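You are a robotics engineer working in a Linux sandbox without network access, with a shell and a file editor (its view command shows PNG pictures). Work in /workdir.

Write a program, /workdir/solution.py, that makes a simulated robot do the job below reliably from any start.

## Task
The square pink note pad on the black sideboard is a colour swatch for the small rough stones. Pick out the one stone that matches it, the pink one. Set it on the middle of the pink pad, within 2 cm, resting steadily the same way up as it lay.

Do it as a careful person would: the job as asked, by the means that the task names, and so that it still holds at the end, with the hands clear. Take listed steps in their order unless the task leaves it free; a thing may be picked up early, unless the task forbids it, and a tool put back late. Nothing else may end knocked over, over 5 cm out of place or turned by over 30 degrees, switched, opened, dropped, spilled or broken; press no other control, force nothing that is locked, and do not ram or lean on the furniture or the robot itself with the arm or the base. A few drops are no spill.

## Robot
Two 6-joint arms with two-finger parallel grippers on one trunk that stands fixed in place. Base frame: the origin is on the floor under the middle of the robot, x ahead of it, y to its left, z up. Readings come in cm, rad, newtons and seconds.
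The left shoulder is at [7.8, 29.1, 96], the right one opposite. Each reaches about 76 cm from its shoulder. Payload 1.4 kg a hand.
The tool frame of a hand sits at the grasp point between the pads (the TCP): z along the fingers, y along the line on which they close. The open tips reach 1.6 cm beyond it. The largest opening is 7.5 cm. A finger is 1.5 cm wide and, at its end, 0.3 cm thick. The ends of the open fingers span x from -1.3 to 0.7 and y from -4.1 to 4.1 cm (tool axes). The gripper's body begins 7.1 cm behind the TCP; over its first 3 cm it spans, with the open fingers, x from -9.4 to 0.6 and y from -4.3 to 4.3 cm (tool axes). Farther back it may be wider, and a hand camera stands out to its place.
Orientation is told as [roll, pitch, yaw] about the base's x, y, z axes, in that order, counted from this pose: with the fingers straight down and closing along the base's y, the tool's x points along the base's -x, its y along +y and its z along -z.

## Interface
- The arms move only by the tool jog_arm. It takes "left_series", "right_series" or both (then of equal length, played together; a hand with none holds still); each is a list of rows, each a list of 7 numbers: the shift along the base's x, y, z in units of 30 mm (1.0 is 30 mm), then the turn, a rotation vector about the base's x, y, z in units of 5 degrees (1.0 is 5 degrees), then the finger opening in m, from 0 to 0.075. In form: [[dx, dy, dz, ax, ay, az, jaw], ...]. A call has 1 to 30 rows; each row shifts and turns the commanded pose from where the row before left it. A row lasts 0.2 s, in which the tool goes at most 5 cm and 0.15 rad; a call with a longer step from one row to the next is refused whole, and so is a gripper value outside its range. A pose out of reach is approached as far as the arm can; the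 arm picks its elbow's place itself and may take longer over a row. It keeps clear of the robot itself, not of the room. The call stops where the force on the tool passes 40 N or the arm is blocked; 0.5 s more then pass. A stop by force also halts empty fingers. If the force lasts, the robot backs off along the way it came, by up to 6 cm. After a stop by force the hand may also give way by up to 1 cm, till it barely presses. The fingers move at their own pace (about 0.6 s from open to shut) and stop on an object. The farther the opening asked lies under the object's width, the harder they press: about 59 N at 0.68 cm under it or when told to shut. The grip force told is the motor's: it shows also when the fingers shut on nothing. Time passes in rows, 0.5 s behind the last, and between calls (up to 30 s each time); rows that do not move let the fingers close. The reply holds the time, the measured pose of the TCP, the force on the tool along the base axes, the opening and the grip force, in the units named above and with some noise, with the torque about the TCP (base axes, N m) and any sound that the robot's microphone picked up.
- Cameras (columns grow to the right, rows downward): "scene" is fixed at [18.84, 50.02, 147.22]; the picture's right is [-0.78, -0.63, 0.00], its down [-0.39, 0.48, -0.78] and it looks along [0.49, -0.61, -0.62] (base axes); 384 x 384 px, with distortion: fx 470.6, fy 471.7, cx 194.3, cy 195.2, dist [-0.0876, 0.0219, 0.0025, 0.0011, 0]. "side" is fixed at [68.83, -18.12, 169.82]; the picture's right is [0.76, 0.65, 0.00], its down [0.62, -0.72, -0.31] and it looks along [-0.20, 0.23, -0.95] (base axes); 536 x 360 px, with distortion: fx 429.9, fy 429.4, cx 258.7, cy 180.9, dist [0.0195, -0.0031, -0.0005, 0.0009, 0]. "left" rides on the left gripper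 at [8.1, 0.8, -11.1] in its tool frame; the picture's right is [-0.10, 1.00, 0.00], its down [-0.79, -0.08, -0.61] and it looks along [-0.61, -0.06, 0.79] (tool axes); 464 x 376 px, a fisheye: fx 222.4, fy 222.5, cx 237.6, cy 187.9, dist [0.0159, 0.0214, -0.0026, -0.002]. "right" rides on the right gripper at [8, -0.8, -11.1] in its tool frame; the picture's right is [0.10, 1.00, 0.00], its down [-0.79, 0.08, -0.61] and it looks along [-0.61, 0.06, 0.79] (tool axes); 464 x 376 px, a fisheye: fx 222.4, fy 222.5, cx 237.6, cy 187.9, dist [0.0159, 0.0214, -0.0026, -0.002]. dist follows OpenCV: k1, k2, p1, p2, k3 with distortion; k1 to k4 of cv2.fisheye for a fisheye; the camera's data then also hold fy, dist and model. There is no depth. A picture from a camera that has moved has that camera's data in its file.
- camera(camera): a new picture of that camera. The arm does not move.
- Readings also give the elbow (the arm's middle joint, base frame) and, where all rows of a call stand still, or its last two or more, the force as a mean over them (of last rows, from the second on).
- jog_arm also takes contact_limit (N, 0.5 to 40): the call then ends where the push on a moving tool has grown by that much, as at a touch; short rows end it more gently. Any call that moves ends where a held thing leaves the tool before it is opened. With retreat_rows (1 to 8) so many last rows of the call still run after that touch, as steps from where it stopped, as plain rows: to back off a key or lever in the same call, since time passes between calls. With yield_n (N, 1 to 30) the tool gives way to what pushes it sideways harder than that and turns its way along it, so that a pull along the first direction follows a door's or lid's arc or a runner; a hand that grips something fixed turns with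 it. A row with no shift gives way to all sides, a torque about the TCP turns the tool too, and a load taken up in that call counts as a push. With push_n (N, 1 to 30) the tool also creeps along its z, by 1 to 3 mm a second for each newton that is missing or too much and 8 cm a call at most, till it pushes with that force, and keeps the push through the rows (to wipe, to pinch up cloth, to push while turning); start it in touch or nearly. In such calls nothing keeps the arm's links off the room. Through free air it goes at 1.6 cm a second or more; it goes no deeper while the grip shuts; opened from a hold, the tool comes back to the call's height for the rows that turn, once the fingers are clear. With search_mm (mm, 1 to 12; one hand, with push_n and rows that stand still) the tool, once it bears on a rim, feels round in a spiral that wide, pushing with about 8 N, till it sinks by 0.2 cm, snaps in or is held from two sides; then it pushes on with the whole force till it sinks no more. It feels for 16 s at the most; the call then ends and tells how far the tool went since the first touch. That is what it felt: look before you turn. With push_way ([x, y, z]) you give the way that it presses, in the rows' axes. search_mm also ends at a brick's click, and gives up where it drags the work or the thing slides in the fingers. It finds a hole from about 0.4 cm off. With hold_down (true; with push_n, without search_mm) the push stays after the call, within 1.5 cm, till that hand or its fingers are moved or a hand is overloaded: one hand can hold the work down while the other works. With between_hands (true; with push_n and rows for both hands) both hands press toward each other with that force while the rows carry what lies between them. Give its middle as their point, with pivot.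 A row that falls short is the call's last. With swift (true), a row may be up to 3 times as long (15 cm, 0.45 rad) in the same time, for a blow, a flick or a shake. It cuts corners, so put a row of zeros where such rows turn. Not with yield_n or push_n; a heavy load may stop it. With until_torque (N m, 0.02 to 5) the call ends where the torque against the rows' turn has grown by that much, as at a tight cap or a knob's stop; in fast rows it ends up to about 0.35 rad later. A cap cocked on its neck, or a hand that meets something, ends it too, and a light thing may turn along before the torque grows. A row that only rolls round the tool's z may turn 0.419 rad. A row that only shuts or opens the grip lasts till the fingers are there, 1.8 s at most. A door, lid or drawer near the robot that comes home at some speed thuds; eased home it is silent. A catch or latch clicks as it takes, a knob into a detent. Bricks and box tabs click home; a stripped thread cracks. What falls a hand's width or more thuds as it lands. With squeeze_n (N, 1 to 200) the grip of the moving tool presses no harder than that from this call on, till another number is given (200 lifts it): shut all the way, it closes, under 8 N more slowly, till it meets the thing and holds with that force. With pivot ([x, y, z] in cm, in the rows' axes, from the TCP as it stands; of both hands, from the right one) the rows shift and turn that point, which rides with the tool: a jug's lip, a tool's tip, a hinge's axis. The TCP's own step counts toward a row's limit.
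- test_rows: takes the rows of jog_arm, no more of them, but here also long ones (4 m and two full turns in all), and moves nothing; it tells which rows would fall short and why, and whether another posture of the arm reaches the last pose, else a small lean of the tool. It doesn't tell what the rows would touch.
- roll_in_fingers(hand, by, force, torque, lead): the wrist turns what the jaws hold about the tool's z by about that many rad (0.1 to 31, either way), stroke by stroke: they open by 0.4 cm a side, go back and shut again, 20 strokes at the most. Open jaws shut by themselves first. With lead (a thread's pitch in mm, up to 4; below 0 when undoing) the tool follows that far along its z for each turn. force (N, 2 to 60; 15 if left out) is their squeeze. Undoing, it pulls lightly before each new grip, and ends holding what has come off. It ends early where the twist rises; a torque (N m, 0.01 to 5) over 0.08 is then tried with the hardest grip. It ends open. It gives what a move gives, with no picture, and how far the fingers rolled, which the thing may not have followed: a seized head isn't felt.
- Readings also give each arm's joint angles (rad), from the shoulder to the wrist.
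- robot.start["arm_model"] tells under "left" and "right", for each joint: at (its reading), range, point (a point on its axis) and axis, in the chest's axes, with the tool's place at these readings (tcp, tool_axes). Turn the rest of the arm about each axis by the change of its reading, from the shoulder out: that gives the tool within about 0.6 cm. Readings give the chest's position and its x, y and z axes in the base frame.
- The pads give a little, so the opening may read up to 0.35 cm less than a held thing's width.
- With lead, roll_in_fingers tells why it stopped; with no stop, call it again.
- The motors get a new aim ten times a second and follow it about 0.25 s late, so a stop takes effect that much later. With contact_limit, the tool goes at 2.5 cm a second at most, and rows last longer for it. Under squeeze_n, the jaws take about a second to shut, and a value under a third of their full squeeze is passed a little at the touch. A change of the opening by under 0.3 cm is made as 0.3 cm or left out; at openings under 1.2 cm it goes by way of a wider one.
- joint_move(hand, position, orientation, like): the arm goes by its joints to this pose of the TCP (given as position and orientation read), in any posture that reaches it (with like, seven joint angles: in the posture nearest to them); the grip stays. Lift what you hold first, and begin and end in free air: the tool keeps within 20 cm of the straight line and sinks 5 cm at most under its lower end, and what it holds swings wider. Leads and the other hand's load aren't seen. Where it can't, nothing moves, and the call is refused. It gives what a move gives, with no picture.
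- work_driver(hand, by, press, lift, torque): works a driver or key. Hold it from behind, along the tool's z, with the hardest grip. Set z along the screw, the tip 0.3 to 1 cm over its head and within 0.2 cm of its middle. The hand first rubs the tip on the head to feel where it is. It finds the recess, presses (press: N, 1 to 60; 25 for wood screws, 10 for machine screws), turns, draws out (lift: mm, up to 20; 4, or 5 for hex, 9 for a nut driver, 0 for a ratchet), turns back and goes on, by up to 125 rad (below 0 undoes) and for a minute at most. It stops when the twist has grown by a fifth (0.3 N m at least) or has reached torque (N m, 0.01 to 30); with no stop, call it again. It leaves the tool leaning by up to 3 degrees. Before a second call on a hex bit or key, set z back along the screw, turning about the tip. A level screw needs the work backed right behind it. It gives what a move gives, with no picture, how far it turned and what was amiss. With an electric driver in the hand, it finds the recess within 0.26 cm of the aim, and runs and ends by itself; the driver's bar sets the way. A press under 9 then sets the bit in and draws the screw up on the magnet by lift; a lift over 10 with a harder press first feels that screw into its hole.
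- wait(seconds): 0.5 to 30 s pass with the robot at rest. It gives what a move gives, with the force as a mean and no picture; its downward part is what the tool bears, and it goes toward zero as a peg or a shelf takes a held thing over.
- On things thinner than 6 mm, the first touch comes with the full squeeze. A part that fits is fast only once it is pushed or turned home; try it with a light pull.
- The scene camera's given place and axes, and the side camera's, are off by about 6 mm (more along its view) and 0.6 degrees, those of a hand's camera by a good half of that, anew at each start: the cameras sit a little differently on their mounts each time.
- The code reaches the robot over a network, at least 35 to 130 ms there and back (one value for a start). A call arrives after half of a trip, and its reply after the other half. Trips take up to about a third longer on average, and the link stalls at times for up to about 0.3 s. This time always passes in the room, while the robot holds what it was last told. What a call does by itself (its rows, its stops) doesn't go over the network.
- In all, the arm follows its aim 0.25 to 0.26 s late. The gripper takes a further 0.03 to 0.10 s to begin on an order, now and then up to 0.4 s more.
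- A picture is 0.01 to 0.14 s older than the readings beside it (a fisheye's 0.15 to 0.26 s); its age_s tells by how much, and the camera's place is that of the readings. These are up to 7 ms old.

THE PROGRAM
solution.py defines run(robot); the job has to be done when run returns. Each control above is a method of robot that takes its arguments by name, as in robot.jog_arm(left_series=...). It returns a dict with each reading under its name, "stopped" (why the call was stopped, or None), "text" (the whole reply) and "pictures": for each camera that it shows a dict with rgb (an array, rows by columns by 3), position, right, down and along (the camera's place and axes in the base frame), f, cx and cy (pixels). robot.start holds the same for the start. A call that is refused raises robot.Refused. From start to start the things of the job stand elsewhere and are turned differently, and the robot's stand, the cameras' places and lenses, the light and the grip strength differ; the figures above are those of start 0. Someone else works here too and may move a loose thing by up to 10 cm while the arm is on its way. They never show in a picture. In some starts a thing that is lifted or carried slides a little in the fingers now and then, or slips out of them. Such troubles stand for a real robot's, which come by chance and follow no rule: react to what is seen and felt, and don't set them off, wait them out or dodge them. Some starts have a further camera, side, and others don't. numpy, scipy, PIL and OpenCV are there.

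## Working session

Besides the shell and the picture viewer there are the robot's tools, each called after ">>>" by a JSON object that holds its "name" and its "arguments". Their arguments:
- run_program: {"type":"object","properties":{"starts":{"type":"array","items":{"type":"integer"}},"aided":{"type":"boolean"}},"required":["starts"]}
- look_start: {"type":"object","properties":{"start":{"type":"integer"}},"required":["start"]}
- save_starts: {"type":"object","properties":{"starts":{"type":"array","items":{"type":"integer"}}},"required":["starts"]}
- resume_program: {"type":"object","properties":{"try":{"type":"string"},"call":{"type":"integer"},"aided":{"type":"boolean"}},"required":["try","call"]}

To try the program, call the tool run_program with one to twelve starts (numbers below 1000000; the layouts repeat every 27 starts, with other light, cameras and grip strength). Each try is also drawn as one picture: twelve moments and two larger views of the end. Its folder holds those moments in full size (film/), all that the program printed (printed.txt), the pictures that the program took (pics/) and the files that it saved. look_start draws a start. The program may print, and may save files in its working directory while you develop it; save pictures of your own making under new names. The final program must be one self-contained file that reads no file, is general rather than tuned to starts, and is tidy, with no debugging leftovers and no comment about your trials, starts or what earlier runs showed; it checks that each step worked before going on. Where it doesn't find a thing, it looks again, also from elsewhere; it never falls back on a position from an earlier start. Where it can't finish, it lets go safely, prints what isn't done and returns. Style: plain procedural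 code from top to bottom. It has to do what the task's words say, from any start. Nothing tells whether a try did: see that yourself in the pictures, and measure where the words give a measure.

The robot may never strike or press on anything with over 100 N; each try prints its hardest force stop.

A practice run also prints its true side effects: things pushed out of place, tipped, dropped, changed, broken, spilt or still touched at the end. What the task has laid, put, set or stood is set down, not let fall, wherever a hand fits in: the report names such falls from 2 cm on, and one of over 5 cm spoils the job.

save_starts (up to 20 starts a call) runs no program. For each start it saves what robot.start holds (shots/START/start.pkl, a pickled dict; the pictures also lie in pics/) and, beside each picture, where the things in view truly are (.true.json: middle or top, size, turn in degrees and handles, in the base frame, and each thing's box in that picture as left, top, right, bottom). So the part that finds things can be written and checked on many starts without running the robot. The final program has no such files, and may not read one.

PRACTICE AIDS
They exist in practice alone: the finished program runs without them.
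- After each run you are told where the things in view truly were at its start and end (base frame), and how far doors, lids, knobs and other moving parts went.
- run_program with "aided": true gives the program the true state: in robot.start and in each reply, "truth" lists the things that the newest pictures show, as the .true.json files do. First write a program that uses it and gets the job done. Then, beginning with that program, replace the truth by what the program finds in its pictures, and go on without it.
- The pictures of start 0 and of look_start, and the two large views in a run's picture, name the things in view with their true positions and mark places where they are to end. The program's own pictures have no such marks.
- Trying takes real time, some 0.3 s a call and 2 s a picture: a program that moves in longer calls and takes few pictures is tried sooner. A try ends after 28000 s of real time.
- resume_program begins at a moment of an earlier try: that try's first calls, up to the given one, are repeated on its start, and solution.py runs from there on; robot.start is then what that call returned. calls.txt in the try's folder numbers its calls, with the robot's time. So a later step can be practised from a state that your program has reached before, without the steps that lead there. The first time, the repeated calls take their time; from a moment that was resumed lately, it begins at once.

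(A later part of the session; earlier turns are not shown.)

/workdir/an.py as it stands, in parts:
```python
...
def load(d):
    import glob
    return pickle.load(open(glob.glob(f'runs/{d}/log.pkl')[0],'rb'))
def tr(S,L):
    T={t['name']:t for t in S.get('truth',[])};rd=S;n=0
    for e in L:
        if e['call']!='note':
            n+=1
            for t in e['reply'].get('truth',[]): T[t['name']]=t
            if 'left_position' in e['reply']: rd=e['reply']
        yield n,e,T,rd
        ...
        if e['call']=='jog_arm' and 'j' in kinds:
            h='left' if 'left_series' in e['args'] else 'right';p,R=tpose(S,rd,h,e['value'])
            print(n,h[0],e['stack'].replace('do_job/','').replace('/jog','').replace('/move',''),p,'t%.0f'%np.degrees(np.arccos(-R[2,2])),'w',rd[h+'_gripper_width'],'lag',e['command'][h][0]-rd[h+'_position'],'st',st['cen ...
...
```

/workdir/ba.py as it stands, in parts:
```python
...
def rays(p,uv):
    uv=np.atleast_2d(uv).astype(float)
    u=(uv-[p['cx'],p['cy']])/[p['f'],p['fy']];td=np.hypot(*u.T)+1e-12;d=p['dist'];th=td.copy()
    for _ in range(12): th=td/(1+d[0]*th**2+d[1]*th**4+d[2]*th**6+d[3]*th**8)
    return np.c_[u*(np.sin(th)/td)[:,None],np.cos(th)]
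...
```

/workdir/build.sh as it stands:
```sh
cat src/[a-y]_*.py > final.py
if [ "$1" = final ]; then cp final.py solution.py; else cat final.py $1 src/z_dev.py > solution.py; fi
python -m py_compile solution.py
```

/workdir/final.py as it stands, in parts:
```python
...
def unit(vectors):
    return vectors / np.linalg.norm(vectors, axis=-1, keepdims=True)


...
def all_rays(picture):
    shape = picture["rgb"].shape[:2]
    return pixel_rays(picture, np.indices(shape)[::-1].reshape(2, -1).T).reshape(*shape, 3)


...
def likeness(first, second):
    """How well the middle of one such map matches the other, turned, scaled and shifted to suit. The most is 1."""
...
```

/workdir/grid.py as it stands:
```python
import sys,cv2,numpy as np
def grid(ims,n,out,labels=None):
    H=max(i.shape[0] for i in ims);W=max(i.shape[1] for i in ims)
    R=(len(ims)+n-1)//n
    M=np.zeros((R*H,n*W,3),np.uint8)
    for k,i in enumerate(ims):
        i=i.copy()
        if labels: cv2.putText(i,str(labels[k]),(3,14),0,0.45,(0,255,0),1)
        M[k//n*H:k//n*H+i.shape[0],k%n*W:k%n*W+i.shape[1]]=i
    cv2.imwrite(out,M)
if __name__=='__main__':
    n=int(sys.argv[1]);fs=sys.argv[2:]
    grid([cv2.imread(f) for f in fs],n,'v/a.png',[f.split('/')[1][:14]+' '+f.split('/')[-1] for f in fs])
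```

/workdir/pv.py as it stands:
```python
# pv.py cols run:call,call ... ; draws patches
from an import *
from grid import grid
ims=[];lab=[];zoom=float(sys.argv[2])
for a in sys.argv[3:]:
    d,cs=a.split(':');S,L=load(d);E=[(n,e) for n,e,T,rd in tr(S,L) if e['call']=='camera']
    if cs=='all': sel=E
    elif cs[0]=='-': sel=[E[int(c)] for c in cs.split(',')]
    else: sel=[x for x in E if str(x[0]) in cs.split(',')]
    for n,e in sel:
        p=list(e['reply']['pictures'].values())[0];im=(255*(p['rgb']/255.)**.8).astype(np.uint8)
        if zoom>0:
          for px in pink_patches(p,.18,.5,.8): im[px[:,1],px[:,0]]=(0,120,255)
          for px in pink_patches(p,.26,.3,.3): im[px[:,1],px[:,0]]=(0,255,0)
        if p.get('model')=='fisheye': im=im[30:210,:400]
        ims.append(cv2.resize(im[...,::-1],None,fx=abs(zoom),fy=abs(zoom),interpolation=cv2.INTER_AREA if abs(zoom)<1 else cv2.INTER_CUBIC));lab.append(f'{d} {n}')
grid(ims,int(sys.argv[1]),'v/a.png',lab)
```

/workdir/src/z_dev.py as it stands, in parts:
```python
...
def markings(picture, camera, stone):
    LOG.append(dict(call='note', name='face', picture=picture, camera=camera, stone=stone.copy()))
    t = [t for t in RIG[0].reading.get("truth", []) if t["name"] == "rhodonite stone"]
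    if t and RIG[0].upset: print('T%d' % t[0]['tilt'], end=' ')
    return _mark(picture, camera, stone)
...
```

>>> {"name": "run_program", "arguments": {"starts": [75,82,72,73,78,71,74,83,85,86], "aided": true}}

```text
start 75: the program ran to its end; ended at 157 s after 80 calls; force stops 0; side effects: quartz tipped; picture: runs/030_start75/film.png
truly, at the start (base frame, cm): rhodonite stone middle [61.4, 11.1, 83.5], turned -144.0 degrees; sticky notes middle [55.3, -22.2, 82.5], turned 35.0 degrees; malachite stone middle [54.5, -35.0, 82.9], turned -90.0 degrees; coral piece middle [58.4, 26.3, 86.8], turned -90.0 degrees; table flag middle [61.5, -40.7, 105.5], turned 40.0 degrees; pile of bulletins middle [68.9, 46.1, 86.3], turned -93.0 degrees; quartz stone middle [59.7, 6.1, 83.5], turned -72.0 degrees; salt lamp middle [71.0, -17.5, 92.2], turned -90.0 degrees; document folder middle [69.0, 46.0, 83.7], turned -88.0 degrees
truly, at the end (base frame, cm): rhodonite stone middle [55.3, -22.1, 84.0], turned 175.0 degrees; sticky notes middle [55.3, -22.2, 82.5], turned 35.0 degrees; malachite stone middle [54.5, -35.0, 82.9], turned -90.0 degrees; coral piece middle [58.4, 26.3, 86.8], turned -90.0 degrees; table flag middle [61.5, -40.7, 105.5], turned 40.0 degrees; pyrite cluster middle [57.8, -47.5, 83.9], turned -90.0 degrees; small pot middle [55.5, -58.0, 85.1], turned -90.0 degrees; quartz stone middle [58.7, 7.7, 84.1], turned -142.0 degrees
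truly, parts that move: black sideboard top drawer slides from 0 (shut) to 280 (open) mm: 0 at the start, 0 to 0 on the way, 0 at the end
l off 33.4
; FAKE stone (-1.7, -5.0); l down 0.1; UNDELIVERED LOST; l off 34.0
; T0 like 0.94; l down 0.0; l down 0.3; l off 0.2
;

start 82: the program ran to its end; ended at 174 s after 91 calls; force stops 0; side effects: none; picture: runs/030_start82/film.png
truly, at the start (base frame, cm): rhodonite stone middle [66.4, 11.1, 83.5], turned -144.0 degrees; sticky notes middle [60.0, -12.9, 82.5], turned 85.0 degrees; coral piece middle [63.4, 26.3, 86.8], turned -90.0 degrees; quartz stone middle [64.7, 6.1, 83.5], turned -72.0 degrees; stone dish middle [69.0, 7.5, 83.9], turned -90.0 degrees; quartz stone middle [69.0, 3.0, 83.7], turned 0.0 degrees
truly, at the end (base frame, cm): rhodonite stone middle [59.7, -12.7, 84.0], turned -175.0 degrees; sticky notes middle [60.0, -12.9, 82.5], turned 85.0 degrees; malachite stone middle [59.5, -35.0, 82.9], turned -90.0 degrees; coral piece middle [63.4, 26.3, 86.8], turned -90.0 degrees; table flag middle [66.5, -40.7, 105.5], turned 40.0 degrees; pyrite cluster middle [62.9, -47.5, 83.9], turned -90.0 degrees
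truly, parts that move: black sideboard top drawer slides from 0 (shut) to 280 (open) mm: 0 at the start, 0 to 0 on the way, 0 at the end
l off 25.2
; FAKE stone (-1.7, -5.0); l down 0.5; NOT PINK; UNDELIVERED held; l down 0.1; l off 25.0
; l down 0.4; l down 0.4; l off 0.6
;

start 72: the program ran to its end; ended at 152 s after 76 calls; force stops 0; side effects: none; picture: runs/030_start72/film.png
truly, at the start (base frame, cm): rhodonite stone middle [66.4, 16.1, 83.5], turned -144.0 degrees; sticky notes middle [62.7, -6.3, 82.5], turned -87.0 degrees; quartz stone middle [64.7, 11.1, 83.5], turned -72.0 degrees; coral piece middle [63.4, 31.3, 86.8], turned -90.0 degrees; stone dish middle [69.0, 12.5, 83.9], turned -90.0 degrees; quartz stone middle [69.0, 8.0, 83.7], turned 0.0 degrees; malachite stone middle [59.5, -30.0, 82.9], turned -90.0 degrees
truly, at the end (base frame, cm): rhodonite stone middle [62.8, -6.5, 84.0], turned -171.0 degrees; sticky notes middle [62.7, -6.3, 82.5], turned -87.0 degrees; malachite stone middle [59.5, -30.0, 82.9], turned -90.0 degrees; coral piece middle [63.4, 31.3, 86.8], turned -90.0 degrees; table flag middle [66.5, -35.7, 105.5], turned 40.0 degrees; pyrite cluster middle [62.8, -42.5, 83.9], turned -90.0 degrees; small pot middle [60.5, -53.0, 85.1], turned -90.0 degrees
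truly, parts that move: salt lamp switch turns from 0 (shut) to 50 (open) degrees: 50 at the start, 50 to 50 on the way, 50 at the end; black sideboard top drawer slides from 0 (shut) to 280 (open) mm: 0 at the start, 0 to 0 on the way, 0 at the end
l off 22.6
; FAKE stone (-1.5, 2.5); l down 1.0; NO GRIP; l off 24.0
; T0 like 0.93; l down 0.3; l down 0.3; l off 0.4
;

start 73: the program ran to its end; ended at 181 s after 97 calls; force stops 0; side effects: none; picture: runs/030_start73/film.png
truly, at the start (base frame, cm): rhodonite stone middle [66.4, 16.1, 83.5], turned -144.0 degrees; sticky notes middle [61.8, -12.0, 82.5], turned -168.0 degrees; quartz stone middle [64.7, 11.1, 83.5], turned -72.0 degrees; coral piece middle [63.4, 31.3, 86.8], turned -90.0 degrees; malachite stone middle [59.5, -30.0, 82.9], turned -90.0 degrees; stone dish middle [69.0, 12.5, 83.9], turned -90.0 degrees; quartz stone middle [69.0, 8.0, 83.7], turned 0.0 degrees
truly, at the end (base frame, cm): rhodonite stone middle [61.9, -11.9, 84.0], turned -172.0 degrees; sticky notes middle [61.8, -12.0, 82.5], turned -167.0 degrees; malachite stone middle [59.5, -30.0, 82.9], turned -90.0 degrees; coral piece middle [63.4, 31.3, 86.8], turned -90.0 degrees; table flag middle [66.5, -35.7, 105.5], turned 40.0 degrees; pyrite cluster middle [62.8, -42.5, 83.9], turned -90.0 degrees; small pot middle [60.5, -53.0, 85.1], turned -90.0 degrees
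truly, parts that move: salt lamp switch turns from 0 (shut) to 50 (open) degrees: 50 at the start, 50 to 50 on the way, 50 at the end; black sideboard top drawer slides from 0 (shut) to 280 (open) mm: 0 at the start, 0 to 0 on the way, 0 at the end
l off 28.0
; l down -0.4; FAKE pad (0, 3.2); l down -0.7; l off 2.9
; r off 2.9
; r down -0.5; r down -0.5; r off 0.1
;

start 78: the program ran to its end; ended at 222 s after 115 calls; force stops 0; side effects: none; picture: runs/030_start78/film.png
truly, at the start (base frame, cm): rhodonite stone middle [66.4, 6.1, 83.5], turned -144.0 degrees; sticky notes middle [61.2, -18.2, 82.5], turned -85.0 degrees; malachite stone middle [59.5, -40.0, 82.9], turned -90.0 degrees; coral piece middle [63.4, 21.3, 86.8], turned -90.0 degrees; quartz stone middle [64.7, 1.1, 83.5], turned -72.0 degrees
truly, at the end (base frame, cm): rhodonite stone middle [60.9, -18.5, 84.0], turned -178.0 degrees; sticky notes middle [61.2, -18.2, 82.5], turned -85.0 degrees; malachite stone middle [59.5, -40.0, 82.9], turned -90.0 degrees; coral piece middle [63.4, 21.3, 86.8], turned -90.0 degrees; table flag middle [66.5, -45.7, 105.5], turned 40.0 degrees
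truly, parts that move: black sideboard top drawer slides from 0 (shut) to 280 (open) mm: 0 at the start, 0 to 0 on the way, 0 at the end; salt lamp switch turns from 0 (shut) to 50 (open) degrees: 50 at the start, 50 to 50 on the way, 50 at the end
l off 24.5
; l down -0.2; FAKE pad (0, 3.2); l down -0.3; l off 2.5
; r off 2.6
; r down -0.1; UNDELIVERED LOST; r off 3.6
; T0 like 0.88; r down 0.1; r down -0.3; r off 0.5
;

start 71: the program ran to its end; ended at 198 s after 103 calls; force stops 0; side effects: none; picture: runs/030_start71/film.png
truly, at the start (base frame, cm): rhodonite stone middle [66.4, 11.1, 83.5], turned -144.0 degrees; sticky notes middle [60.3, -16.5, 82.5], turned 77.0 degrees; coral piece middle [63.4, 26.3, 86.8], turned -90.0 degrees
truly, at the end (base frame, cm): rhodonite stone middle [61.6, -16.5, 84.0], turned 171.0 degrees; sticky notes middle [60.4, -16.8, 82.5], turned 77.0 degrees; malachite stone middle [59.5, -35.0, 82.9], turned -90.0 degrees; coral piece middle [63.4, 26.3, 86.8], turned -90.0 degrees; table flag middle [66.5, -40.7, 105.5], turned 40.0 degrees; pyrite cluster middle [62.8, -47.5, 83.9], turned -90.0 degrees
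truly, parts that move: black sideboard top drawer slides from 0 (shut) to 280 (open) mm: 0 at the start, 0 to 0 on the way, 0 at the end; salt lamp switch turns from 0 (shut) to 50 (open) degrees: 50 at the start, 50 to 50 on the way, 50 at the end
l off 27.7
; l down 0.1; FAKE pad (0, 4.6); l down -0.1; SEARCHED stone; MOVED stone [-4.35 -0.17 -0.  ] t 90.6; l off 7.5
; r off 7.7
; MOVED stone [ 3.57  7.06 -0.  ] t 119.1; r down 0.3; r down 0.8; r off 1.1
;

start 74: the program ran to its end; ended at 179 s after 94 calls; force stops 0; side effects: none; picture: runs/030_start74/film.png
truly, at the start (base frame, cm): rhodonite stone middle [66.4, 16.1, 83.5], turned -144.0 degrees; sticky notes middle [62.6, -6.6, 82.5], turned 98.0 degrees; quartz stone middle [64.7, 11.1, 83.5], turned -72.0 degrees; coral piece middle [63.4, 31.3, 86.8], turned -90.0 degrees; stone dish middle [69.0, 12.5, 83.9], turned -90.0 degrees; quartz stone middle [69.0, 8.0, 83.7], turned 0.0 degrees; malachite stone middle [59.5, -30.0, 82.9], turned -90.0 degrees
truly, at the end (base frame, cm): rhodonite stone middle [62.7, -7.0, 84.0], turned -172.0 degrees; sticky notes middle [62.6, -6.9, 82.5], turned 99.0 degrees; malachite stone middle [59.5, -30.0, 82.9], turned -90.0 degrees; coral piece middle [63.4, 31.3, 86.8], turned -90.0 degrees; table flag middle [66.5, -35.7, 105.5], turned 40.0 degrees; pyrite cluster middle [62.8, -42.5, 83.9], turned -90.0 degrees; small pot middle [60.5, -53.0, 85.1], turned -90.0 degrees
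truly, parts that move: salt lamp switch turns from 0 (shut) to 50 (open) degrees: 50 at the start, 50 to 50 on the way, 50 at the end; black sideboard top drawer slides from 0 (shut) to 280 (open) mm: 0 at the start, 0 to 0 on the way, 0 at the end
l off 23.3
; l down 0.0; FAKE pad (0, 4.6); l down -0.1; l off 4.7
; l down 0.1; l down 0.5; l off 0.5
;

start 83: the program ran to its end; ended at 179 s after 92 calls; force stops 0; side effects: none; picture: runs/030_start83/film.png
truly, at the start (base frame, cm): rhodonite stone middle [66.4, 11.1, 83.5], turned -144.0 degrees; sticky notes middle [61.9, -13.7, 82.5], turned -160.0 degrees; coral piece middle [63.4, 26.3, 86.8], turned -90.0 degrees; quartz stone middle [64.7, 6.1, 83.5], turned -72.0 degrees; malachite stone middle [59.5, -35.0, 82.9], turned -90.0 degrees; stone dish middle [69.0, 7.5, 83.9], turned -90.0 degrees; quartz stone middle [69.0, 3.0, 83.7], turned 0.0 degrees; obsidian stone middle [71.6, 11.1, 83.6], turned 144.0 degrees
truly, at the end (base frame, cm): rhodonite stone middle [64.1, -4.6, 83.0], turned -134.0 degrees; sticky notes middle [61.9, -13.7, 82.5], turned -160.0 degrees; quartz stone middle [70.2, 4.2, 83.7], turned 8.0 degrees; quartz stone middle [65.6, 6.7, 83.5], turned -64.0 degrees; stone dish middle [69.6, 8.7, 83.9], turned -82.0 degrees; agate stone middle [74.0, 7.9, 83.4], turned 80.0 degrees; salt lamp middle [76.0, -17.5, 92.2], turned -90.0 degrees; obsidian stone middle [71.7, 12.6, 83.6], turned 152.0 degrees; brass trophy middle [85.0, -5.0, 89.8], turned -80.0 degrees; salt lamp switch middle [76.7, -25.2, 85.4], turned to 50.0 degrees (shut 0.0, open 50.0); ornament stand middle [88.0, 10.0, 97.4], turned -90.0 degrees; salt lamp cord middle [91.9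, -17.0, 83.1]; coral piece middle [63.4, 26.3, 86.8], turned -90.0 degrees; malachite stone middle [59.5, -35.0, 82.9], turned -90.0 degrees; black sideboard top drawer middle [70.2, -22.5, 60.6], slid to 0.0 (shut 0.0, open 28.0); cactus carving middle [80.0, -33.0, 89.5], turned -30.0 degrees
truly, parts that move: salt lamp switch turns from 0 (shut) to 50 (open) degrees: 50 at the start, 50 to 50 on the way, 50 at the end; black sideboard top drawer slides from 0 (shut) to 280 (open) mm: 0 at the start, 0 to 0 on the way, 0 at the end
l off 25.8
; l down 0.5; FAKE pad (1, 6.5); l down -0.9; MOVED pad [-0.84 -6.53  0.  ] t 87.8; l off 4.8
; r off 6.0
; r down 0.1; NO GRIP; r off 8.4
; T0 like 0.89; Not done: the pink stone is not set on the pad as asked; row 1 steps farther than a row can; nothing moved
Traceback (most recent call last):
  File "solution.py", line 930, in run
    try: _run(Tap(robot))
         ~~~~^^^^^^^^^^^^
  File "solution.py", line 860, in run
    park(rig, hand)
    ~~~~^^^^^^^^^^^
  File "solution.py", line 646, in park
    move(rig, hand, (np.r_[position[:2] - 4 * level(heading_to(rig, hand, position))[:2], base[2] + 3], axes))
    ~~~~^^^^^^^^^^^^^^^^^^^^^^^^^^^^^^^^^^^^^^^^^^^^^^^^^^^^^^^^^^^^^^^^^^^^^^^^^^^^^^^^^^^^^^^^^^^^^^^^^^^^^^
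  File "solution.py", line 562, in move
    return jog(rig, hand, poses)
  File "solution.py", line 542, in jog
    rig.reading = rig.robot.jog_arm(**{hand + "_series": rows + [[0.0] * 6 + jaw] * still}, **options)
                  ~~~~~~~~~~~~~~~~~^^^^^^^^^^^^^^^^^^^^^^^^^^^^^^^^^^^^^^^^^^^^^^^^^^^^^^^^^^^^^^^^^^^
  File "solution.py", line 891, in f
    r = getattr(s._r, n)(**k)
Refused: row 1 steps farther than a row can; nothing moved
ve
    return jog(rig, hand, poses)
  File "solution.py", line 542, in jog
    rig.reading = rig.robot.jog_arm(**{hand + "_series": rows + [[0.0] * 6 + jaw] * still}, **options)
                  ~~~~~~~~~~~~~~~~~^^^^^^^^^^^^^^^^^^^^^^^^^^^^^^^^^^^^^^^^^^^^^^^^^^^^^^^^^^^^^^^^^^^
  File "solution.py", line 891, in f
    r = getattr(s._r, n)(**k)
           ~~~~~~~~~~~~^^
Refused: row 1 steps farther than a row can; nothing moved

start 85: the program ran to its end; ended at 1290 s after 365 calls; force stops 0; side effects: none; picture: runs/030_start85/film.png
truly, at the start (base frame, cm): rhodonite stone middle [66.4, 16.1, 83.5], turned -144.0 degrees; sticky notes middle [60.9, -6.7, 82.5], turned 158.0 degrees; coral piece middle [63.4, 31.3, 86.8], turned -90.0 degrees; quartz stone middle [64.7, 11.1, 83.5], turned -72.0 degrees; malachite stone middle [59.5, -30.0, 82.9], turned -90.0 degrees; stone dish middle [69.0, 12.5, 83.9], turned -90.0 degrees
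truly, at the end (base frame, cm): rhodonite stone middle [62.6, 1.7, 83.0], turned -156.0 degrees; sticky notes middle [60.9, -7.8, 82.5], turned 161.0 degrees; malachite stone middle [59.5, -30.0, 82.9], turned -90.0 degrees; coral piece middle [63.4, 31.3, 86.8], turned -90.0 degrees; table flag middle [66.5, -35.7, 105.5], turned 40.0 degrees; pyrite cluster middle [62.9, -42.5, 83.9], turned -90.0 degrees; small pot middle [60.5, -53.0, 85.1], turned -90.0 degrees
truly, parts that move: black sideboard top drawer slides from 0 (shut) to 280 (open) mm: 0 at the start, 0 to 0 on the way, 0 at the end; salt lamp switch turns from 0 (shut) to 50 (open) degrees: 50 at the start, 50 to 50 on the way, 50 at the end
l off 23.7
; l down 0.5; FAKE pad (1, 6.5); l down -0.5; MOVED pad [-1.06 -6.93 -0.  ] t 89.5; l off 5.4
; r off 6.0
; r down 0.3; NO GRIP; r off 6.8
; T0 like 0.85; r down 0.4; NO GRIP; r off 8.9
; l off 9.5
; T0 like 0.87; l down 1.9; NO GRIP; l off 9.4
; T0 like 0.85; l down 2.0; NO GRIP; l off 9.5
; T0 like 0.88; l down 1.8; NO GRIP; l off 9.5
; T0 like 0.87; l down 1.8; NO GRIP; l off 9.5
; T0 like 0.87; l down 2.0; NO GRIP; l off 9.5
; T0 like 0.87; l down 1.7; NO GRIP; l off 9.5
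; T0 like 0.87; l down 1.7; NO GRIP; l off 9.6
; T0 like 0.81; l down 1.7; NO GRIP; l off 9.6
; T0 like 0.79; l down 1.5; NO GRIP; l off 9.6
; T0 like 0.83; l down 1.7; NO GRIP; l off 9.6
; T0 like 0.78; l down 1.5; NO GRIP; l off 9.6
; Not done: the pink stone is not set on the pad as asked; the stone lies 9.6 cm from the pad's middle, and maybe not the way up that it lay

start 86: the program ran to its end; ended at 883 s after 335 calls; force stops 0; side effects: none; picture: runs/030_start86/film.png
truly, at the start (base frame, cm): rhodonite stone middle [66.4, 6.1, 83.5], turned -144.0 degrees; sticky notes middle [61.9, -14.6, 82.5], turned 2.0 degrees; malachite stone middle [59.5, -40.0, 82.9], turned -90.0 degrees; quartz stone middle [64.7, 1.1, 83.5], turned -72.0 degrees
truly, at the end (base frame, cm): rhodonite stone middle [63.3, -8.7, 83.0], turned 58.0 degrees; sticky notes middle [61.9, -14.6, 82.5], turned 2.0 degrees; malachite stone middle [59.5, -40.0, 82.9], turned -90.0 degrees; coral piece middle [63.4, 21.3, 86.8], turned -90.0 degrees; table flag middle [66.5, -45.7, 105.5], turned 40.0 degrees
truly, parts that move: black sideboard top drawer slides from 0 (shut) to 280 (open) mm: 0 at the start, 0 to 0 on the way, 0 at the end; salt lamp switch turns from 0 (shut) to 50 (open) degrees: 50 at the start, 50 to 50 on the way, 50 at the end
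l off 20.7
; l down 0.1; UNDELIVERED LOST; l off 11.8
; r off 11.8
; T169 like 0.53; r down 0.0; UNDELIVERED LOST; r off 5.0
; T0 like 0.50; r down 2.6; NO GRIP; r off 6.3
; T0 like 0.60; r down 2.5; NO GRIP; r off 6.4
; T0 like 0.59; r down 2.0; NO GRIP; r off 6.6
; T0 like 0.57; r down 2.6; NO GRIP; r off 6.4
; T0 like 0.59; r down 2.1; NO GRIP; r off 6.5
; T0 like 0.51; MOVED stone [-4.42 -2.77 -0.  ] t 424.6; MOVED stone [ 3.51  3.01 -0.  ] t 433.0; r down 1.8; NO GRIP; r off 6.7
; T0 like 0.49; r down 2.4; NO GRIP; r off 6.4
; T0 like 0.48; r down 2.4; NO GRIP; r off 6.4
; T0 like 0.52; r down 2.2; NO GRIP; r off 6.3
; T0 like 0.49; r down 2.3; NO GRIP; r off 5.9
; T0 like 0.49; r down 2.1; NO GRIP; r off 6.0
; T0 like 0.50; r down 1.9; NO GRIP; r off 6.1
; Not done: the pink stone is not set on the pad as asked; the stone lies 6.1 cm from the pad's middle, and maybe not the way up that it lay
```

```bash
cd /workdir && export OMP_NUM_THREADS=1 OPENBLAS_NUM_THREADS=1; python an.py 030_start86 jn 22 125 | cut -c1-175 | awk '/touch_down \[/{c++; if(c%3) next} {print}' | grep -v "pad'" | head -110
```

```text
24 l transfer/f/pick/f/touch_down [65.0  6.1 84.3] t50 w 4.41 lag [-0.0  0.1 -0.8] st [66.4, 6.1, 83.5] 0  
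27 l transfer/f/pick/f/touch_down [65.3  6.0 84.2] t50 w 4.41 lag [-0.6  0.4 -2.0] st [66.4, 6.1, 83.5] 0  
29 l transfer/f/pick/set_jaw [65.3  6.0 84.3] t50 w 3.04 lag [-0.2  0.3 -0.3] st [66.3, 6.0, 83.5] 0  
30 l transfer/f/deliver/rise/settle [65.7  5.8 88.2] t53 w 3.04 lag [ 0.3 -0.2  1.6] st [66.7, 5.8, 87.3] 3  
31 l transfer/f/deliver/rise/settle [65.9  5.7 89.0] t54 w 3.04 lag [ 0.3 -0.1  1.4] st [66.9, 5.7, 88.1] 3  
32 l transfer/f/deliver/settle [62.9 -6.8 88.2] t53 w 0.0 lag [-0.4 -1.9 -0.4] st [67.0, -4.3, 83.5] 169 stopped in row 10 (left hand): the held thing left the tool; 
33 l transfer/let_go/set_jaw [62.9 -6.7 88.2] t53 w 4.01 lag [-0.0 -0.1  0.0] st [67.0, -4.3, 83.5] 169  
34 l transfer/let_go/rise/settle [63.2 -6.9 93.5] t57 w 4.01 lag [ 0.0 -0.1  1.7] st [67.0, -4.3, 83.5] 169  
35 l transfer/let_go/rise/settle [63.3 -6.9 94.4] t58 w 4.01 lag [-0.1 -0.1 -0.6] st [67.0, -4.3, 83.5] 169  
36 l f/survey/measure/measure [ 51.1   0.8 100.6] t32 w 6.0 lag [-0.2  0.2  0.7] st [67.0, -4.3, 83.5] 169  
37    left ('stone', 14) dm 0.0 err [-0.0 -0.6  0.0] [] dq [-0.1  0.4 -0.8  0.6  0.5  1.9]
38 l f/survey/measure/measure [54.5 -9.5 97.0] t46 w 6.0 lag [-0.2  0.0 -0.3] st [67.0, -4.3, 83.5] 169  
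39    left ('stone', 14) dm 0.2 err [-0.5 -0.3  0.2] [] dq [-0.0  0.7 -0.9  0.6  0.6  2.0]
40 l park [51.7 -7.0 99.2] t45 w 6.0 lag [-0.3  0.1  0.6] st [67.0, -4.3, 83.5] 169  
41 l park [ 26.1  29.9 101.7] t1 w 6.0 lag [-0.1  0.2  0.1] st [67.0, -4.3, 83.5] 169  
42 r f/survey/measure/measure [ 53.1 -10.5 100.3] t30 w 6.0 lag [-0.3  0.1 -0.4] st [67.0, -4.3, 83.5] 169  
43    right ('stone', 14) dm 0.2 err [-0.1  0.1  0.1] [] dq [-0.3  1.6 -0.8  1.9  1.1  0.1]
44 r f/survey/measure/measure [ 53.0 -16.8  97.7] t36 w 6.0 lag [-0.3 -0.2  0.5] st [67.0, -4.3, 83.5] 169  
45    right ('stone', 14) dm 0.1 err [-0.3 -0.1  0.0] [] dq [-0.1  1.3 -0.7  2.4  1.1  0.2]
46 r top_face/measure/measure [64.8  4.6 90.3] t41 w 3.0 lag [-0.6  0.2 -0.7] st [67.0, -4.3, 83.5] 169  
47    right ('stone', 14) dm 0.0 err [-0.2 -0.1  0.0] [] dq [-0.1  1.3 -0.7  2.4  1.2  0.3]
48 r transfer/f/pick/measure/measure [51.4  6.3 95.7] t34 w 6.0 lag [-0.3  0.0  0.7] st [67.0, -4.3, 83.5] 169  
49    right ('stone', 14) dm 5.4 err [-0.3 -0.1 -0.1] [] dq [-0.1  1.8 -0.9  2.3  1.2  1.8]
50 r transfer/f/pick/measure/measure [61.8  4.8 91.1] t49 w 6.0 lag [ 0.0 -0.1 -0.7] st [67.0, -4.3, 83.5] 169  
51    right ('stone', 14) dm 0.9 err [-0.3 -0.1 -0.1] [] dq [-0.3  1.5 -0.7  2.4  0.8  1.5]
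52 r transfer/f/pick/measure/measure [66.5 -4.0 90.5] t49 w 6.0 lag [ 0.1 -0.4 -0.5] st [67.0, -4.3, 83.5] 169  
53    right ('stone', 14) dm 0.2 err [-0.3 -0.1 -0.1] [] dq [-0.2  1.5 -0.7  2.4  1.0  1.6]
54 r transfer/f/pick/f/touch_down/settle [66.4 -4.4 86.2] t51 w 4.01 lag [-0.1 -0.2  0.9] st [67.0, -4.3, 83.5] 169  
56 r transfer/f/pick/f/touch_down [66.4 -4.4 85.9] t52 w 4.01 lag [-0.2 -0.2  0.2] st [67.0, -4.3, 83.5] 169  
59 r transfer/f/pick/f/touch_down [66.3 -4.5 85.7] t52 w 4.01 lag [-0.3 -0.3 -0.8] st [67.0, -4.3, 83.5] 169  
62 r transfer/f/pick/f/touch_down [66.2 -4.6 84.6] t51 w 4.01 lag [-0.4 -0.2 -1.1] st [67.0, -4.3, 83.5] 169  
65 r transfer/f/pick/f/touch_down [66.3 -4.6 84.0] t51 w 3.99 lag [-0.7 -0.3 -1.9] st [67.0, -4.3, 83.5] 169  
68 r transfer/f/pick/set_jaw [66.2 -4.5 84.1] t50 w 2.98 lag [-0.4 -0.3 -0.6] st [67.0, -4.3, 83.5] 169  
69 r transfer/f/deliver/rise/settle [67.0 -4.2 88.0] t54 w 2.93 lag [-0.1 -0.1  1.6] st [67.7, -3.9, 87.1] 168  
70 r transfer/f/deliver/rise/settle [67.0 -4.2 88.7] t54 w 2.93 lag [-0.2 -0.1  1.4] st [67.7, -4.0, 87.8] 168  
71 r transfer/f/deliver/settle [ 61.9 -13.8  88.5] t50 w 0.0 lag [-0.6 -1.1  0.9] st [63.4, -8.5, 83.0] 0 stopped in row 9 (right hand): the held thing left the tool; 
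72 r transfer/let_go/set_jaw [ 61.9 -13.8  88.5] t50 w 4.01 lag [ 0.0  0.0 -0.0] st [63.4, -8.5, 83.0] 0  
73 r transfer/let_go/rise/settle [ 62.2 -13.7  94.2] t56 w 4.01 lag [0.1 0.0 1.2] st [63.4, -8.5, 83.0] 0  
74 r f/survey/measure/measure [ 48.0 -17.8 101.1] t30 w 6.0 lag [-0.1  0.0  0.5] st [63.4, -8.5, 83.0] 0  
75    right ('stone', 24) dm 0.0 err [-1.9 -1.4  1.0] [] dq [-0.2  1.5 -0.6  2.4  0.9  1.7]
76 r top_face/measure/measure [59.7 -1.9 90.6] t39 w 3.0 lag [ 0.1  0.4 -0.4] st [63.4, -8.5, 83.0] 0  
77    right ('stone', 24) dm 1.1 err [-1.9 -1.3  1.0] [] dq [-0.3  1.4 -0.6  2.3  0.8  1.6]
78 r transfer/f/pick/measure/measure [47.4 -0.0 96.0] t30 w 6.0 lag [-0.1  0.0  0.8] st [63.4, -8.5, 83.0] 0  
79    right ('stone', 24) dm 7.6 err [-0.7 -0.4  0.0] [] dq [-0.3  1.1 -0.7  2.7  0.7  1.6]
80 r transfer/f/pick/measure/measure [58.7 -0.1 91.2] t50 w 6.0 lag [-0.1 -0.2 -1.1] st [63.4, -8.5, 83.0] 0  
81    right ('stone', 24) dm 0.6 err [-0.5 -0.3 -0.1] [] dq [-0.4  1.1 -0.7  2.7  0.6  1.5]
82 r transfer/f/pick/measure/measure [62.7 -8.8 90.6] t50 w 6.0 lag [ 0.1 -0.1 -1.1] st [63.4, -8.5, 83.0] 0  
83    right ('stone', 24) dm 0.2 err [-0.6 -0.3 -0.1] [] dq [-0.4  1.1 -0.7  2.7  0.5  1.6]
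84 r transfer/f/pick/f/touch_down/settle [62.7 -8.7 86.3] t53 w 4.2 lag [-0.5 -0.3 -1.6] st [63.4, -8.5, 83.0] 0  
85 r transfer/f/pick/f/touch_down/settle [62.8 -8.7 86.1] t55 w 4.2 lag [-0.9 -0.5 -2.1] st [63.4, -8.5, 83.0] 0  
86 r transfer/f/pick/f/touch_down/settle [62.7 -8.7 86.3] t56 w 4.2 lag [-0.9 -0.6 -1.0] st [63.4, -8.5, 83.0] 0  
87 r transfer/f/pick/f/touch_down/settle [62.7 -8.7 86.0] t57 w 4.22 lag [-1.5 -0.9 -3.0] st [63.4, -8.5, 83.0] 0  
88 r transfer/f/pick/f/touch_down [62.7 -8.7 86.0] t57 w 4.2 lag [-1.6 -1.0 -3.4] st [63.4, -8.5, 83.0] 0  
90 r transfer/let_go/rise/settle [63.5 -8.5 92.2] t63 w 4.2 lag [-0.1  0.1  0.8] st [63.4, -8.5, 83.0] 0  
91 r f/survey/measure/measure [ 48.8 -14.1  99.7] t30 w 6.0 lag [-0.1  0.1  0.8] st [63.4, -8.5, 83.0] 0  
92    right ('stone', 30) dm 0.0 err [-0.5 -0.2 -0.1] [] dq [-0.4  1.1 -0.6  2.6  0.5  1.6]
93 r top_face/measure/measure [61.0 -0.4 89.4] t39 w 3.02 lag [ 0.0  0.3 -0.4] st [63.4, -8.5, 83.0] 0  
94    right ('stone', 30) dm 0.3 err [-0.7 -0.2 -0.0] [] dq [-0.4  1.1 -0.6  2.6  0.5  1.5]
95 r transfer/f/pick/measure/measure [48.4  1.4 95.1] t30 w 6.02 lag [-0.2 -0.1  0.6] st [63.4, -8.5, 83.0] 0  
96    right ('stone', 30) dm 0.1 err [-0.7 -0.2 -0.0] [] dq [-0.4  1.1 -0.6  2.7  0.5  1.5]
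97 r transfer/f/pick/measure/measure [58.5  0.0 91.3] t50 w 6.02 lag [ 0.1 -0.2 -1.2] st [63.4, -8.5, 83.0] 0  
98    right ('stone', 30) dm 0.0 err [-0.7 -0.2 -0.1] [] dq [-0.4  1.1 -0.6  2.7  0.5  1.5]
99 r transfer/f/pick/measure/measure [62.7 -8.6 90.7] t50 w 6.02 lag [-0.0 -0.1 -1.2] st [63.4, -8.5, 83.0] 0  
100    right ('stone', 30) dm 0.3 err [-0.6 -0.2 -0.1] [] dq [-0.4  1.1 -0.6  2.7  0.5  1.5]
101 r transfer/f/pick/f/touch_down/settle [62.5 -8.7 86.2] t45 w 4.28 lag [-0.4 -0.3 -1.6] st [63.4, -8.5, 83.0] 0  
102 r transfer/f/pick/f/touch_down/settle [62.7 -8.6 86.0] t46 w 4.28 lag [-0.8 -0.6 -1.9] st [63.4, -8.5, 83.0] 0  
103 r transfer/f/pick/f/touch_down/settle [62.8 -8.6 86.1] t48 w 4.28 lag [-1.0 -0.7 -0.6] st [63.4, -8.5, 83.0] 0  
104 r transfer/f/pick/f/touch_down/settle [62.6 -8.6 86.1] t48 w 4.28 lag [-1.2 -0.9 -1.1] st [63.4, -8.5, 83.0] 0  
106 r transfer/f/pick/f/touch_down [62.5 -8.6 86.1] t48 w 4.28 lag [-1.3 -1.0 -1.9] st [63.4, -8.5, 83.0] 0  
109 r transfer/f/pick/f/touch_down [62.6 -8.6 85.9] t49 w 4.28 lag [-1.6 -1.1 -3.1] st [63.4, -8.5, 83.0] 0  
112 r transfer/let_go/rise/settle [63.3 -8.3 92.0] t55 w 4.26 lag [ 0.0 -0.0  0.9] st [63.4, -8.5, 83.0] 0  
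113 r f/survey/measure/measure [ 48.7 -13.9  99.8] t30 w 5.97 lag [-0.1 -0.1  0.7] st [63.4, -8.5, 83.0] 0  
114    right ('stone', 36) dm 0.0 err [-0.4 -0.2 -0.1] [] dq [-0.4  1.1 -0.6  2.6  0.4  1.5]
115 r top_face/measure/measure [61.1 -0.3 89.4] t39 w 2.96 lag [ 0.1  0.2 -0.5] st [63.4, -8.5, 83.0] 0  
116    right ('stone', 36) dm 0.5 err [-0.6 -0.2  0.0] [] dq [-0.5  1.1 -0.6  2.6  0.4  1.5]
117 r transfer/f/pick/measure/measure [48.3  1.4 95.3] t30 w 5.97 lag [-0.0 -0.0  0.5] st [63.4, -8.5, 83.0] 0  
118    right ('stone', 36) dm 0.8 err [-0.4 -0.1 -0.2] [] dq [-0.4  1.1 -0.6  2.7  0.4  1.5]
119 r transfer/f/pick/measure/measure [58.7  0.4 91.0] t50 w 5.97 lag [ 0.2 -0.4 -1.1] st [63.4, -8.5, 83.0] 0  
120    right ('stone', 36) dm 0.2 err [-0.5 -0.2 -0.2] [] dq [-0.4  1.1 -0.7  2.8  0.5  1.5]
121 r transfer/f/pick/measure/measure [62.8 -8.5 90.5] t50 w 5.97 lag [ 0.0 -0.2 -1.1] st [63.4, -8.5, 83.0] 0  
122    right ('stone', 36) dm 0.4 err [-0.5 -0.2 -0.3] [] dq [-0.4  1.0 -0.6  2.8  0.5  1.5]
123 r transfer/f/pick/f/touch_down/settle [62.7 -8.5 86.0] t37 w 4.16 lag [-0.4 -0.4 -1.4] st [63.4, -8.5, 83.0] 0  
124 r transfer/f/pick/f/touch_down/settle [62.7 -8.5 86.0] t38 w 4.16 lag [-0.4 -0.5 -0.1] st [63.4, -8.5, 83.0] 0  
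125 r transfer/f/pick/f/touch_down/settle [62.7 -8.6 85.9] t39 w 4.18 lag [-0.7 -0.7 -0.5] st [63.4, -8.5, 83.0] 0  
```

```bash
cd /workdir && export OMP_NUM_THREADS=1 OPENBLAS_NUM_THREADS=1; python an.py 030_start83 jn 44 120 | cut -c1-175 | grep -v "pad'" | head -70
```

```text
44 l transfer/f/deliver/f/touch_down [62.0 -6.2 83.0] t49 w 2.81 lag [ 0.1  0.2 -0.1] st [62.8, -6.4, 83.0] 3  
45 l transfer/let_go/set_jaw [61.9 -6.4 83.1] t49 w 4.29 lag [ 0.1  0.4 -0.1] st [62.8, -6.4, 83.0] 0  
46 l transfer/let_go/rise/settle [62.6 -6.9 89.0] t54 w 4.29 lag [0.2 0.1 1.1] st [62.8, -6.4, 83.0] 0  
47 l f/survey/measure/measure [ 49.7   1.5 100.5] t30 w 5.99 lag [0.0 0.2 0.4] st [62.8, -6.4, 83.0] 0  
48    left ('stone', 17) dm 0.0 err [-1.0 -2.2  0.2] [] dq [ 0.2  2.6 -3.0  3.1 -0.6 -0.2]
49 l f/survey/measure/measure [55.3 -1.8 96.0] t36 w 5.99 lag [-0.2 -0.0 -0.5] st [62.8, -6.4, 83.0] 0  
50    left DROP ('stone', 17) dm 0.0 err [-1.0 -2.2  0.2] [] dq [ 0.2  2.6 -3.0  3.1 -0.6 -0.2]
51 l f/survey/measure/measure [53.8 -6.9 97.0] t40 w 5.99 lag [ 0.1 -0.3 -0.6] st [62.8, -6.4, 83.0] 0  
52    left DROP ('stone', 17) dm 0.0 err [-0.9 -2.2  0.2] [] dq [ 0.2  2.6 -3.1  3.1 -0.6 -0.2]
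53 l park [50.7 -4.6 99.8] t41 w 5.99 lag [-0.1  0.2 -0.0] st [62.8, -6.4, 83.0] 0  
54 l park [ 26.5  29.8 101.7] t1 w 5.99 lag [-0.3  0.2  0.1] st [62.8, -6.4, 83.0] 0  
55 r f/survey/measure/measure [ 47.7 -14.2  99.7] t29 w 5.99 lag [ 0.2  0.3 -0.1] st [62.8, -6.4, 83.0] 0  
56    right ('stone', 17) dm 10.6 err [-1.7 -1.4  0.9] [] dq [ 0.1  1.3 -0.4  0.4  0.3 -2.7]
57 r top_face/measure/measure [59.1  0.4 90.4] t39 w 3.0 lag [ 0.0  0.2 -0.5] st [62.8, -6.4, 83.0] 0  
58    right ('stone', 17) dm 0.9 err [-1.6 -1.3  0.9] [] dq [-0.1  1.1 -0.3  0.3  0.1 -2.6]
59 r transfer/f/pick/measure/measure [46.7  1.7 95.9] t30 w 5.99 lag [-0.1 -0.0  0.7] st [62.8, -6.4, 83.0] 0  
60    right ('stone', 17) dm 13.8 err [-1.5 -1.2  0.8] [] dq [-0.4 -0.3  0.3  1.3 -0.0 -4.6]
61 r transfer/f/pick/measure/measure [57.2  0.9 92.0] t50 w 5.99 lag [-0.1 -0.1 -1.1] st [62.8, -6.4, 83.0] 0  
62    right ('stone', 17) dm 4.0 err [-1.4 -1.0  0.8] [] dq [-1.1 -0.7  0.2  1.8 -1.3 -5.6]
63 r transfer/f/pick/measure/measure [61.4 -7.1 91.3] t50 w 5.99 lag [-0.1 -0.3 -0.9] st [62.8, -6.4, 83.0] 0  
64    right ('stone', 17) dm 4.6 err [-1.2 -1.1  0.7] [] dq [-0.6 -1.0  0.6  1.6 -0.3 -5.1]
65 r transfer/f/pick/f/touch_down/settle [61.1 -7.5 86.6] t52 w 4.11 lag [-0.1 -0.3 -1.0] st [62.8, -6.4, 83.0] 0  
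66 r transfer/f/pick/f/touch_down [61.0 -7.6 85.9] t51 w 4.11 lag [-0.1 -0.2 -0.8] st [62.8, -6.4, 83.0] 0  
67 r transfer/f/pick/f/touch_down [60.9 -7.6 85.3] t51 w 4.11 lag [-0.1 -0.2 -0.7] st [62.8, -6.4, 83.0] 0  
68 r transfer/f/pick/f/touch_down [60.9 -7.6 85.1] t51 w 4.11 lag [-0.2 -0.3 -0.9] st [62.8, -6.4, 83.0] 0  
69 r transfer/f/pick/f/touch_down [60.8 -7.7 84.6] t50 w 4.11 lag [-0.2 -0.2 -0.8] st [62.8, -6.4, 83.0] 0  
70 r transfer/f/pick/f/touch_down [60.7 -7.7 84.3] t50 w 4.11 lag [-0.2 -0.3 -1.0] st [62.8, -6.4, 83.0] 0  
71 r transfer/f/pick/f/touch_down [60.7 -7.7 84.3] t50 w 4.11 lag [-0.3 -0.3 -1.4] st [62.8, -6.4, 83.0] 0  
72 r transfer/f/pick/f/touch_down [60.7 -7.7 84.2] t50 w 4.11 lag [-0.4 -0.3 -1.8] st [62.8, -6.4, 83.0] 0  
73 r transfer/f/pick/f/touch_down [60.7 -7.7 84.2] t50 w 4.11 lag [-0.5 -0.4 -2.2] st [62.8, -6.4, 83.0] 0  
74 r transfer/f/pick/f/touch_down [60.9 -7.8 84.4] t50 w 4.11 lag [-0.2 -0.1 -0.7] st [62.8, -6.4, 83.0] 0  
75 r transfer/f/pick/set_jaw [61.2 -7.7 84.7] t51 w 0.07 lag [-0.5 -0.3 -0.9] st [64.1, -4.6, 83.0] 0 stopped in row 1 (right hand): the held thing left the tool; 
76 r transfer/let_go/set_jaw [61.2 -7.7 84.7] t51 w 4.0 lag [0.0 0.0 0.0] st [64.1, -4.6, 83.0] 0  
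77 r transfer/let_go/rise/settle [61.8 -7.4 90.4] t56 w 4.0 lag [0.2 0.0 1.2] st [64.1, -4.6, 83.0] 0  
78 r f/survey/measure/measure [ 47.8 -13.2 100.3] t30 w 5.99 lag [-0.1  0.0  1.0] st [64.1, -4.6, 83.0] 0  
79    right ('stone', 27) dm 0.0 err [-1.5 -1.0  0.7] [] dq [-0.7 -0.9  0.7  1.5 -0.5 -5.3]
80 r top_face/measure/measure [60.1  2.8 90.2] t39 w 3.0 lag [ 0.2  0.2 -0.4] st [64.1, -4.6, 83.0] 0  
81    right ('stone', 27) dm 0.8 err [-1.1 -0.9  0.5] [] dq [-0.7 -1.0  0.7  1.4 -0.5 -5.2]
82 r transfer/f/pick/measure/measure [47.7  4.1 95.4] t30 w 5.99 lag [0.1 0.1 1.0] st [64.1, -4.6, 83.0] 0  
83    right ('stone', 27) dm 0.1 err [-1.1 -0.9  0.6] [] dq [-0.7 -0.9  0.7  1.4 -0.5 -5.2]
84 r transfer/f/pick/measure/measure [58.1  3.2 91.0] t49 w 5.99 lag [ 0.2 -0.1 -0.3] st [64.1, -4.6, 83.0] 0  
85    right ('stone', 27) dm 2.7 err [-1.1 -0.9  0.4] [] dq [-0.7 -1.0  0.5  1.7 -0.6 -5.2]
86 r transfer/f/pick/measure/measure [62.6 -5.5 90.5] t49 w 5.99 lag [ 0.4  0.0 -0.5] st [64.1, -4.6, 83.0] 0  
87    right ('stone', 27) dm 2.1 err [-0.7 -0.9  0.2] [] dq [-0.6 -1.2  0.8  1.5 -0.3 -5.0]
88 r transfer/f/pick/f/touch_down/settle [62.8 -5.5 87.7] t45 w 4.25 lag [-0.1 -0.3 -2.6] st [64.1, -4.6, 83.0] 0  
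89 r transfer/f/pick/f/touch_down/settle [63.7 -5.3 87.6] t48 w 4.25 lag [-1.0 -0.7 -4.0] st [64.1, -4.6, 83.0] 0  
90 r transfer/f/pick/f/touch_down/settle [64.2 -5.2 87.4] t51 w 4.25 lag [-2.1 -1.2 -5.1] st [64.1, -4.6, 83.0] 0  
```

```bash
cd /workdir && export OMP_NUM_THREADS=1 OPENBLAS_NUM_THREADS=1; sh build.sh; python pv.py 4 -1 030_start86:75,77,83,94 030_start83:81,87; cp v/a.png v/b.png; cat > t_f.py <<'EOF'
from an import *
from grid import grid
ims=[];lab=[]
for d in sys.argv[1:]:
    S,L=load(d);first=None;k=0
    for n,e,T,rd in tr(S,L):
        if e['call']=='note' and e['name']=='face' and k<6:
            k+=1;m=markings(e['picture'],e['camera'],e['stone']);first=m if first is None else first
            p=e['picture'];rays=all_rays(p);y,x=np.unravel_index((rays@(unit(e['stone']-e['camera'][0])@e['camera'][1])).argmax(),rays.shape[:2])
            cr=cv2.warpAffine(p['rgb'],np.c_[1.3*np.eye(2),65-1.3*np.array([x,y])],(130,130),flags=cv2.INTER_CUBIC)[...,::-1]
            ch=cv2.cvtColor(cv2.resize(np.uint8(np.clip(128+m*500,0,255)),(130,130)),cv2.COLOR_GRAY2BGR)
            ims.append(np.vstack([cr,ch]));lab.append('%d T%d %.2f'%(n,T['rhodonite stone']['tilt'],likeness(first,m)))
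grid(ims,12,'v/a.png',lab)
EOF
python t_f.py 030_start86 030_start85; python - <<'EOF'
import cv2,numpy as np
a,b=cv2.imread('v/a.png'),cv2.imread('v/b.png');w=max(a.shape[1],b.shape[1]);cv2.imwrite('v/a.png',np.vstack([np.pad(x,((0,0),(0,w-x.shape[1]),(0,0))) for x in(b,a)]))
EOF
cat > t_settle.py <<'EOF'
from an import *
import glob,collections
V=collections.defaultdict(list)
for f in sorted(glob.glob('runs/02[7-9]*')):
    S,L=load(f[5:]);E=[(e,rd) for n,e,T,rd in tr(S,L) if e['call']=='jog_arm']
    for (e,rd),(e2,rd2) in zip(E,E[1:]):
        if e['stack']==e2['stack'] and 'settle' in e['stack']:
            h='left' if 'left_series' in e['args'] else 'right';V[e['stack'].split('/')[-4]+' '+e['stack'].split('/')[-5]].append(np.linalg.norm(np.subtract(rd2[h+'_position'],rd[h+'_position'])))
for k,v in V.items(): print(k,len(v),np.percentile(v,[50,90,98,100]))
EOF
python t_settle.py
```

```text
touch_down pick 36 [0.4 0.8 1.2 1.2]
rise deliver 41 [0.5 0.9 1.3 1.5]
rise let_go 23 [0.7 1.2 1.8 2.0]
touch_down deliver 103 [0.4 1.2 1.6 2.5]
deliver transfer 38 [0.9 1.4 1.6 1.8]
```

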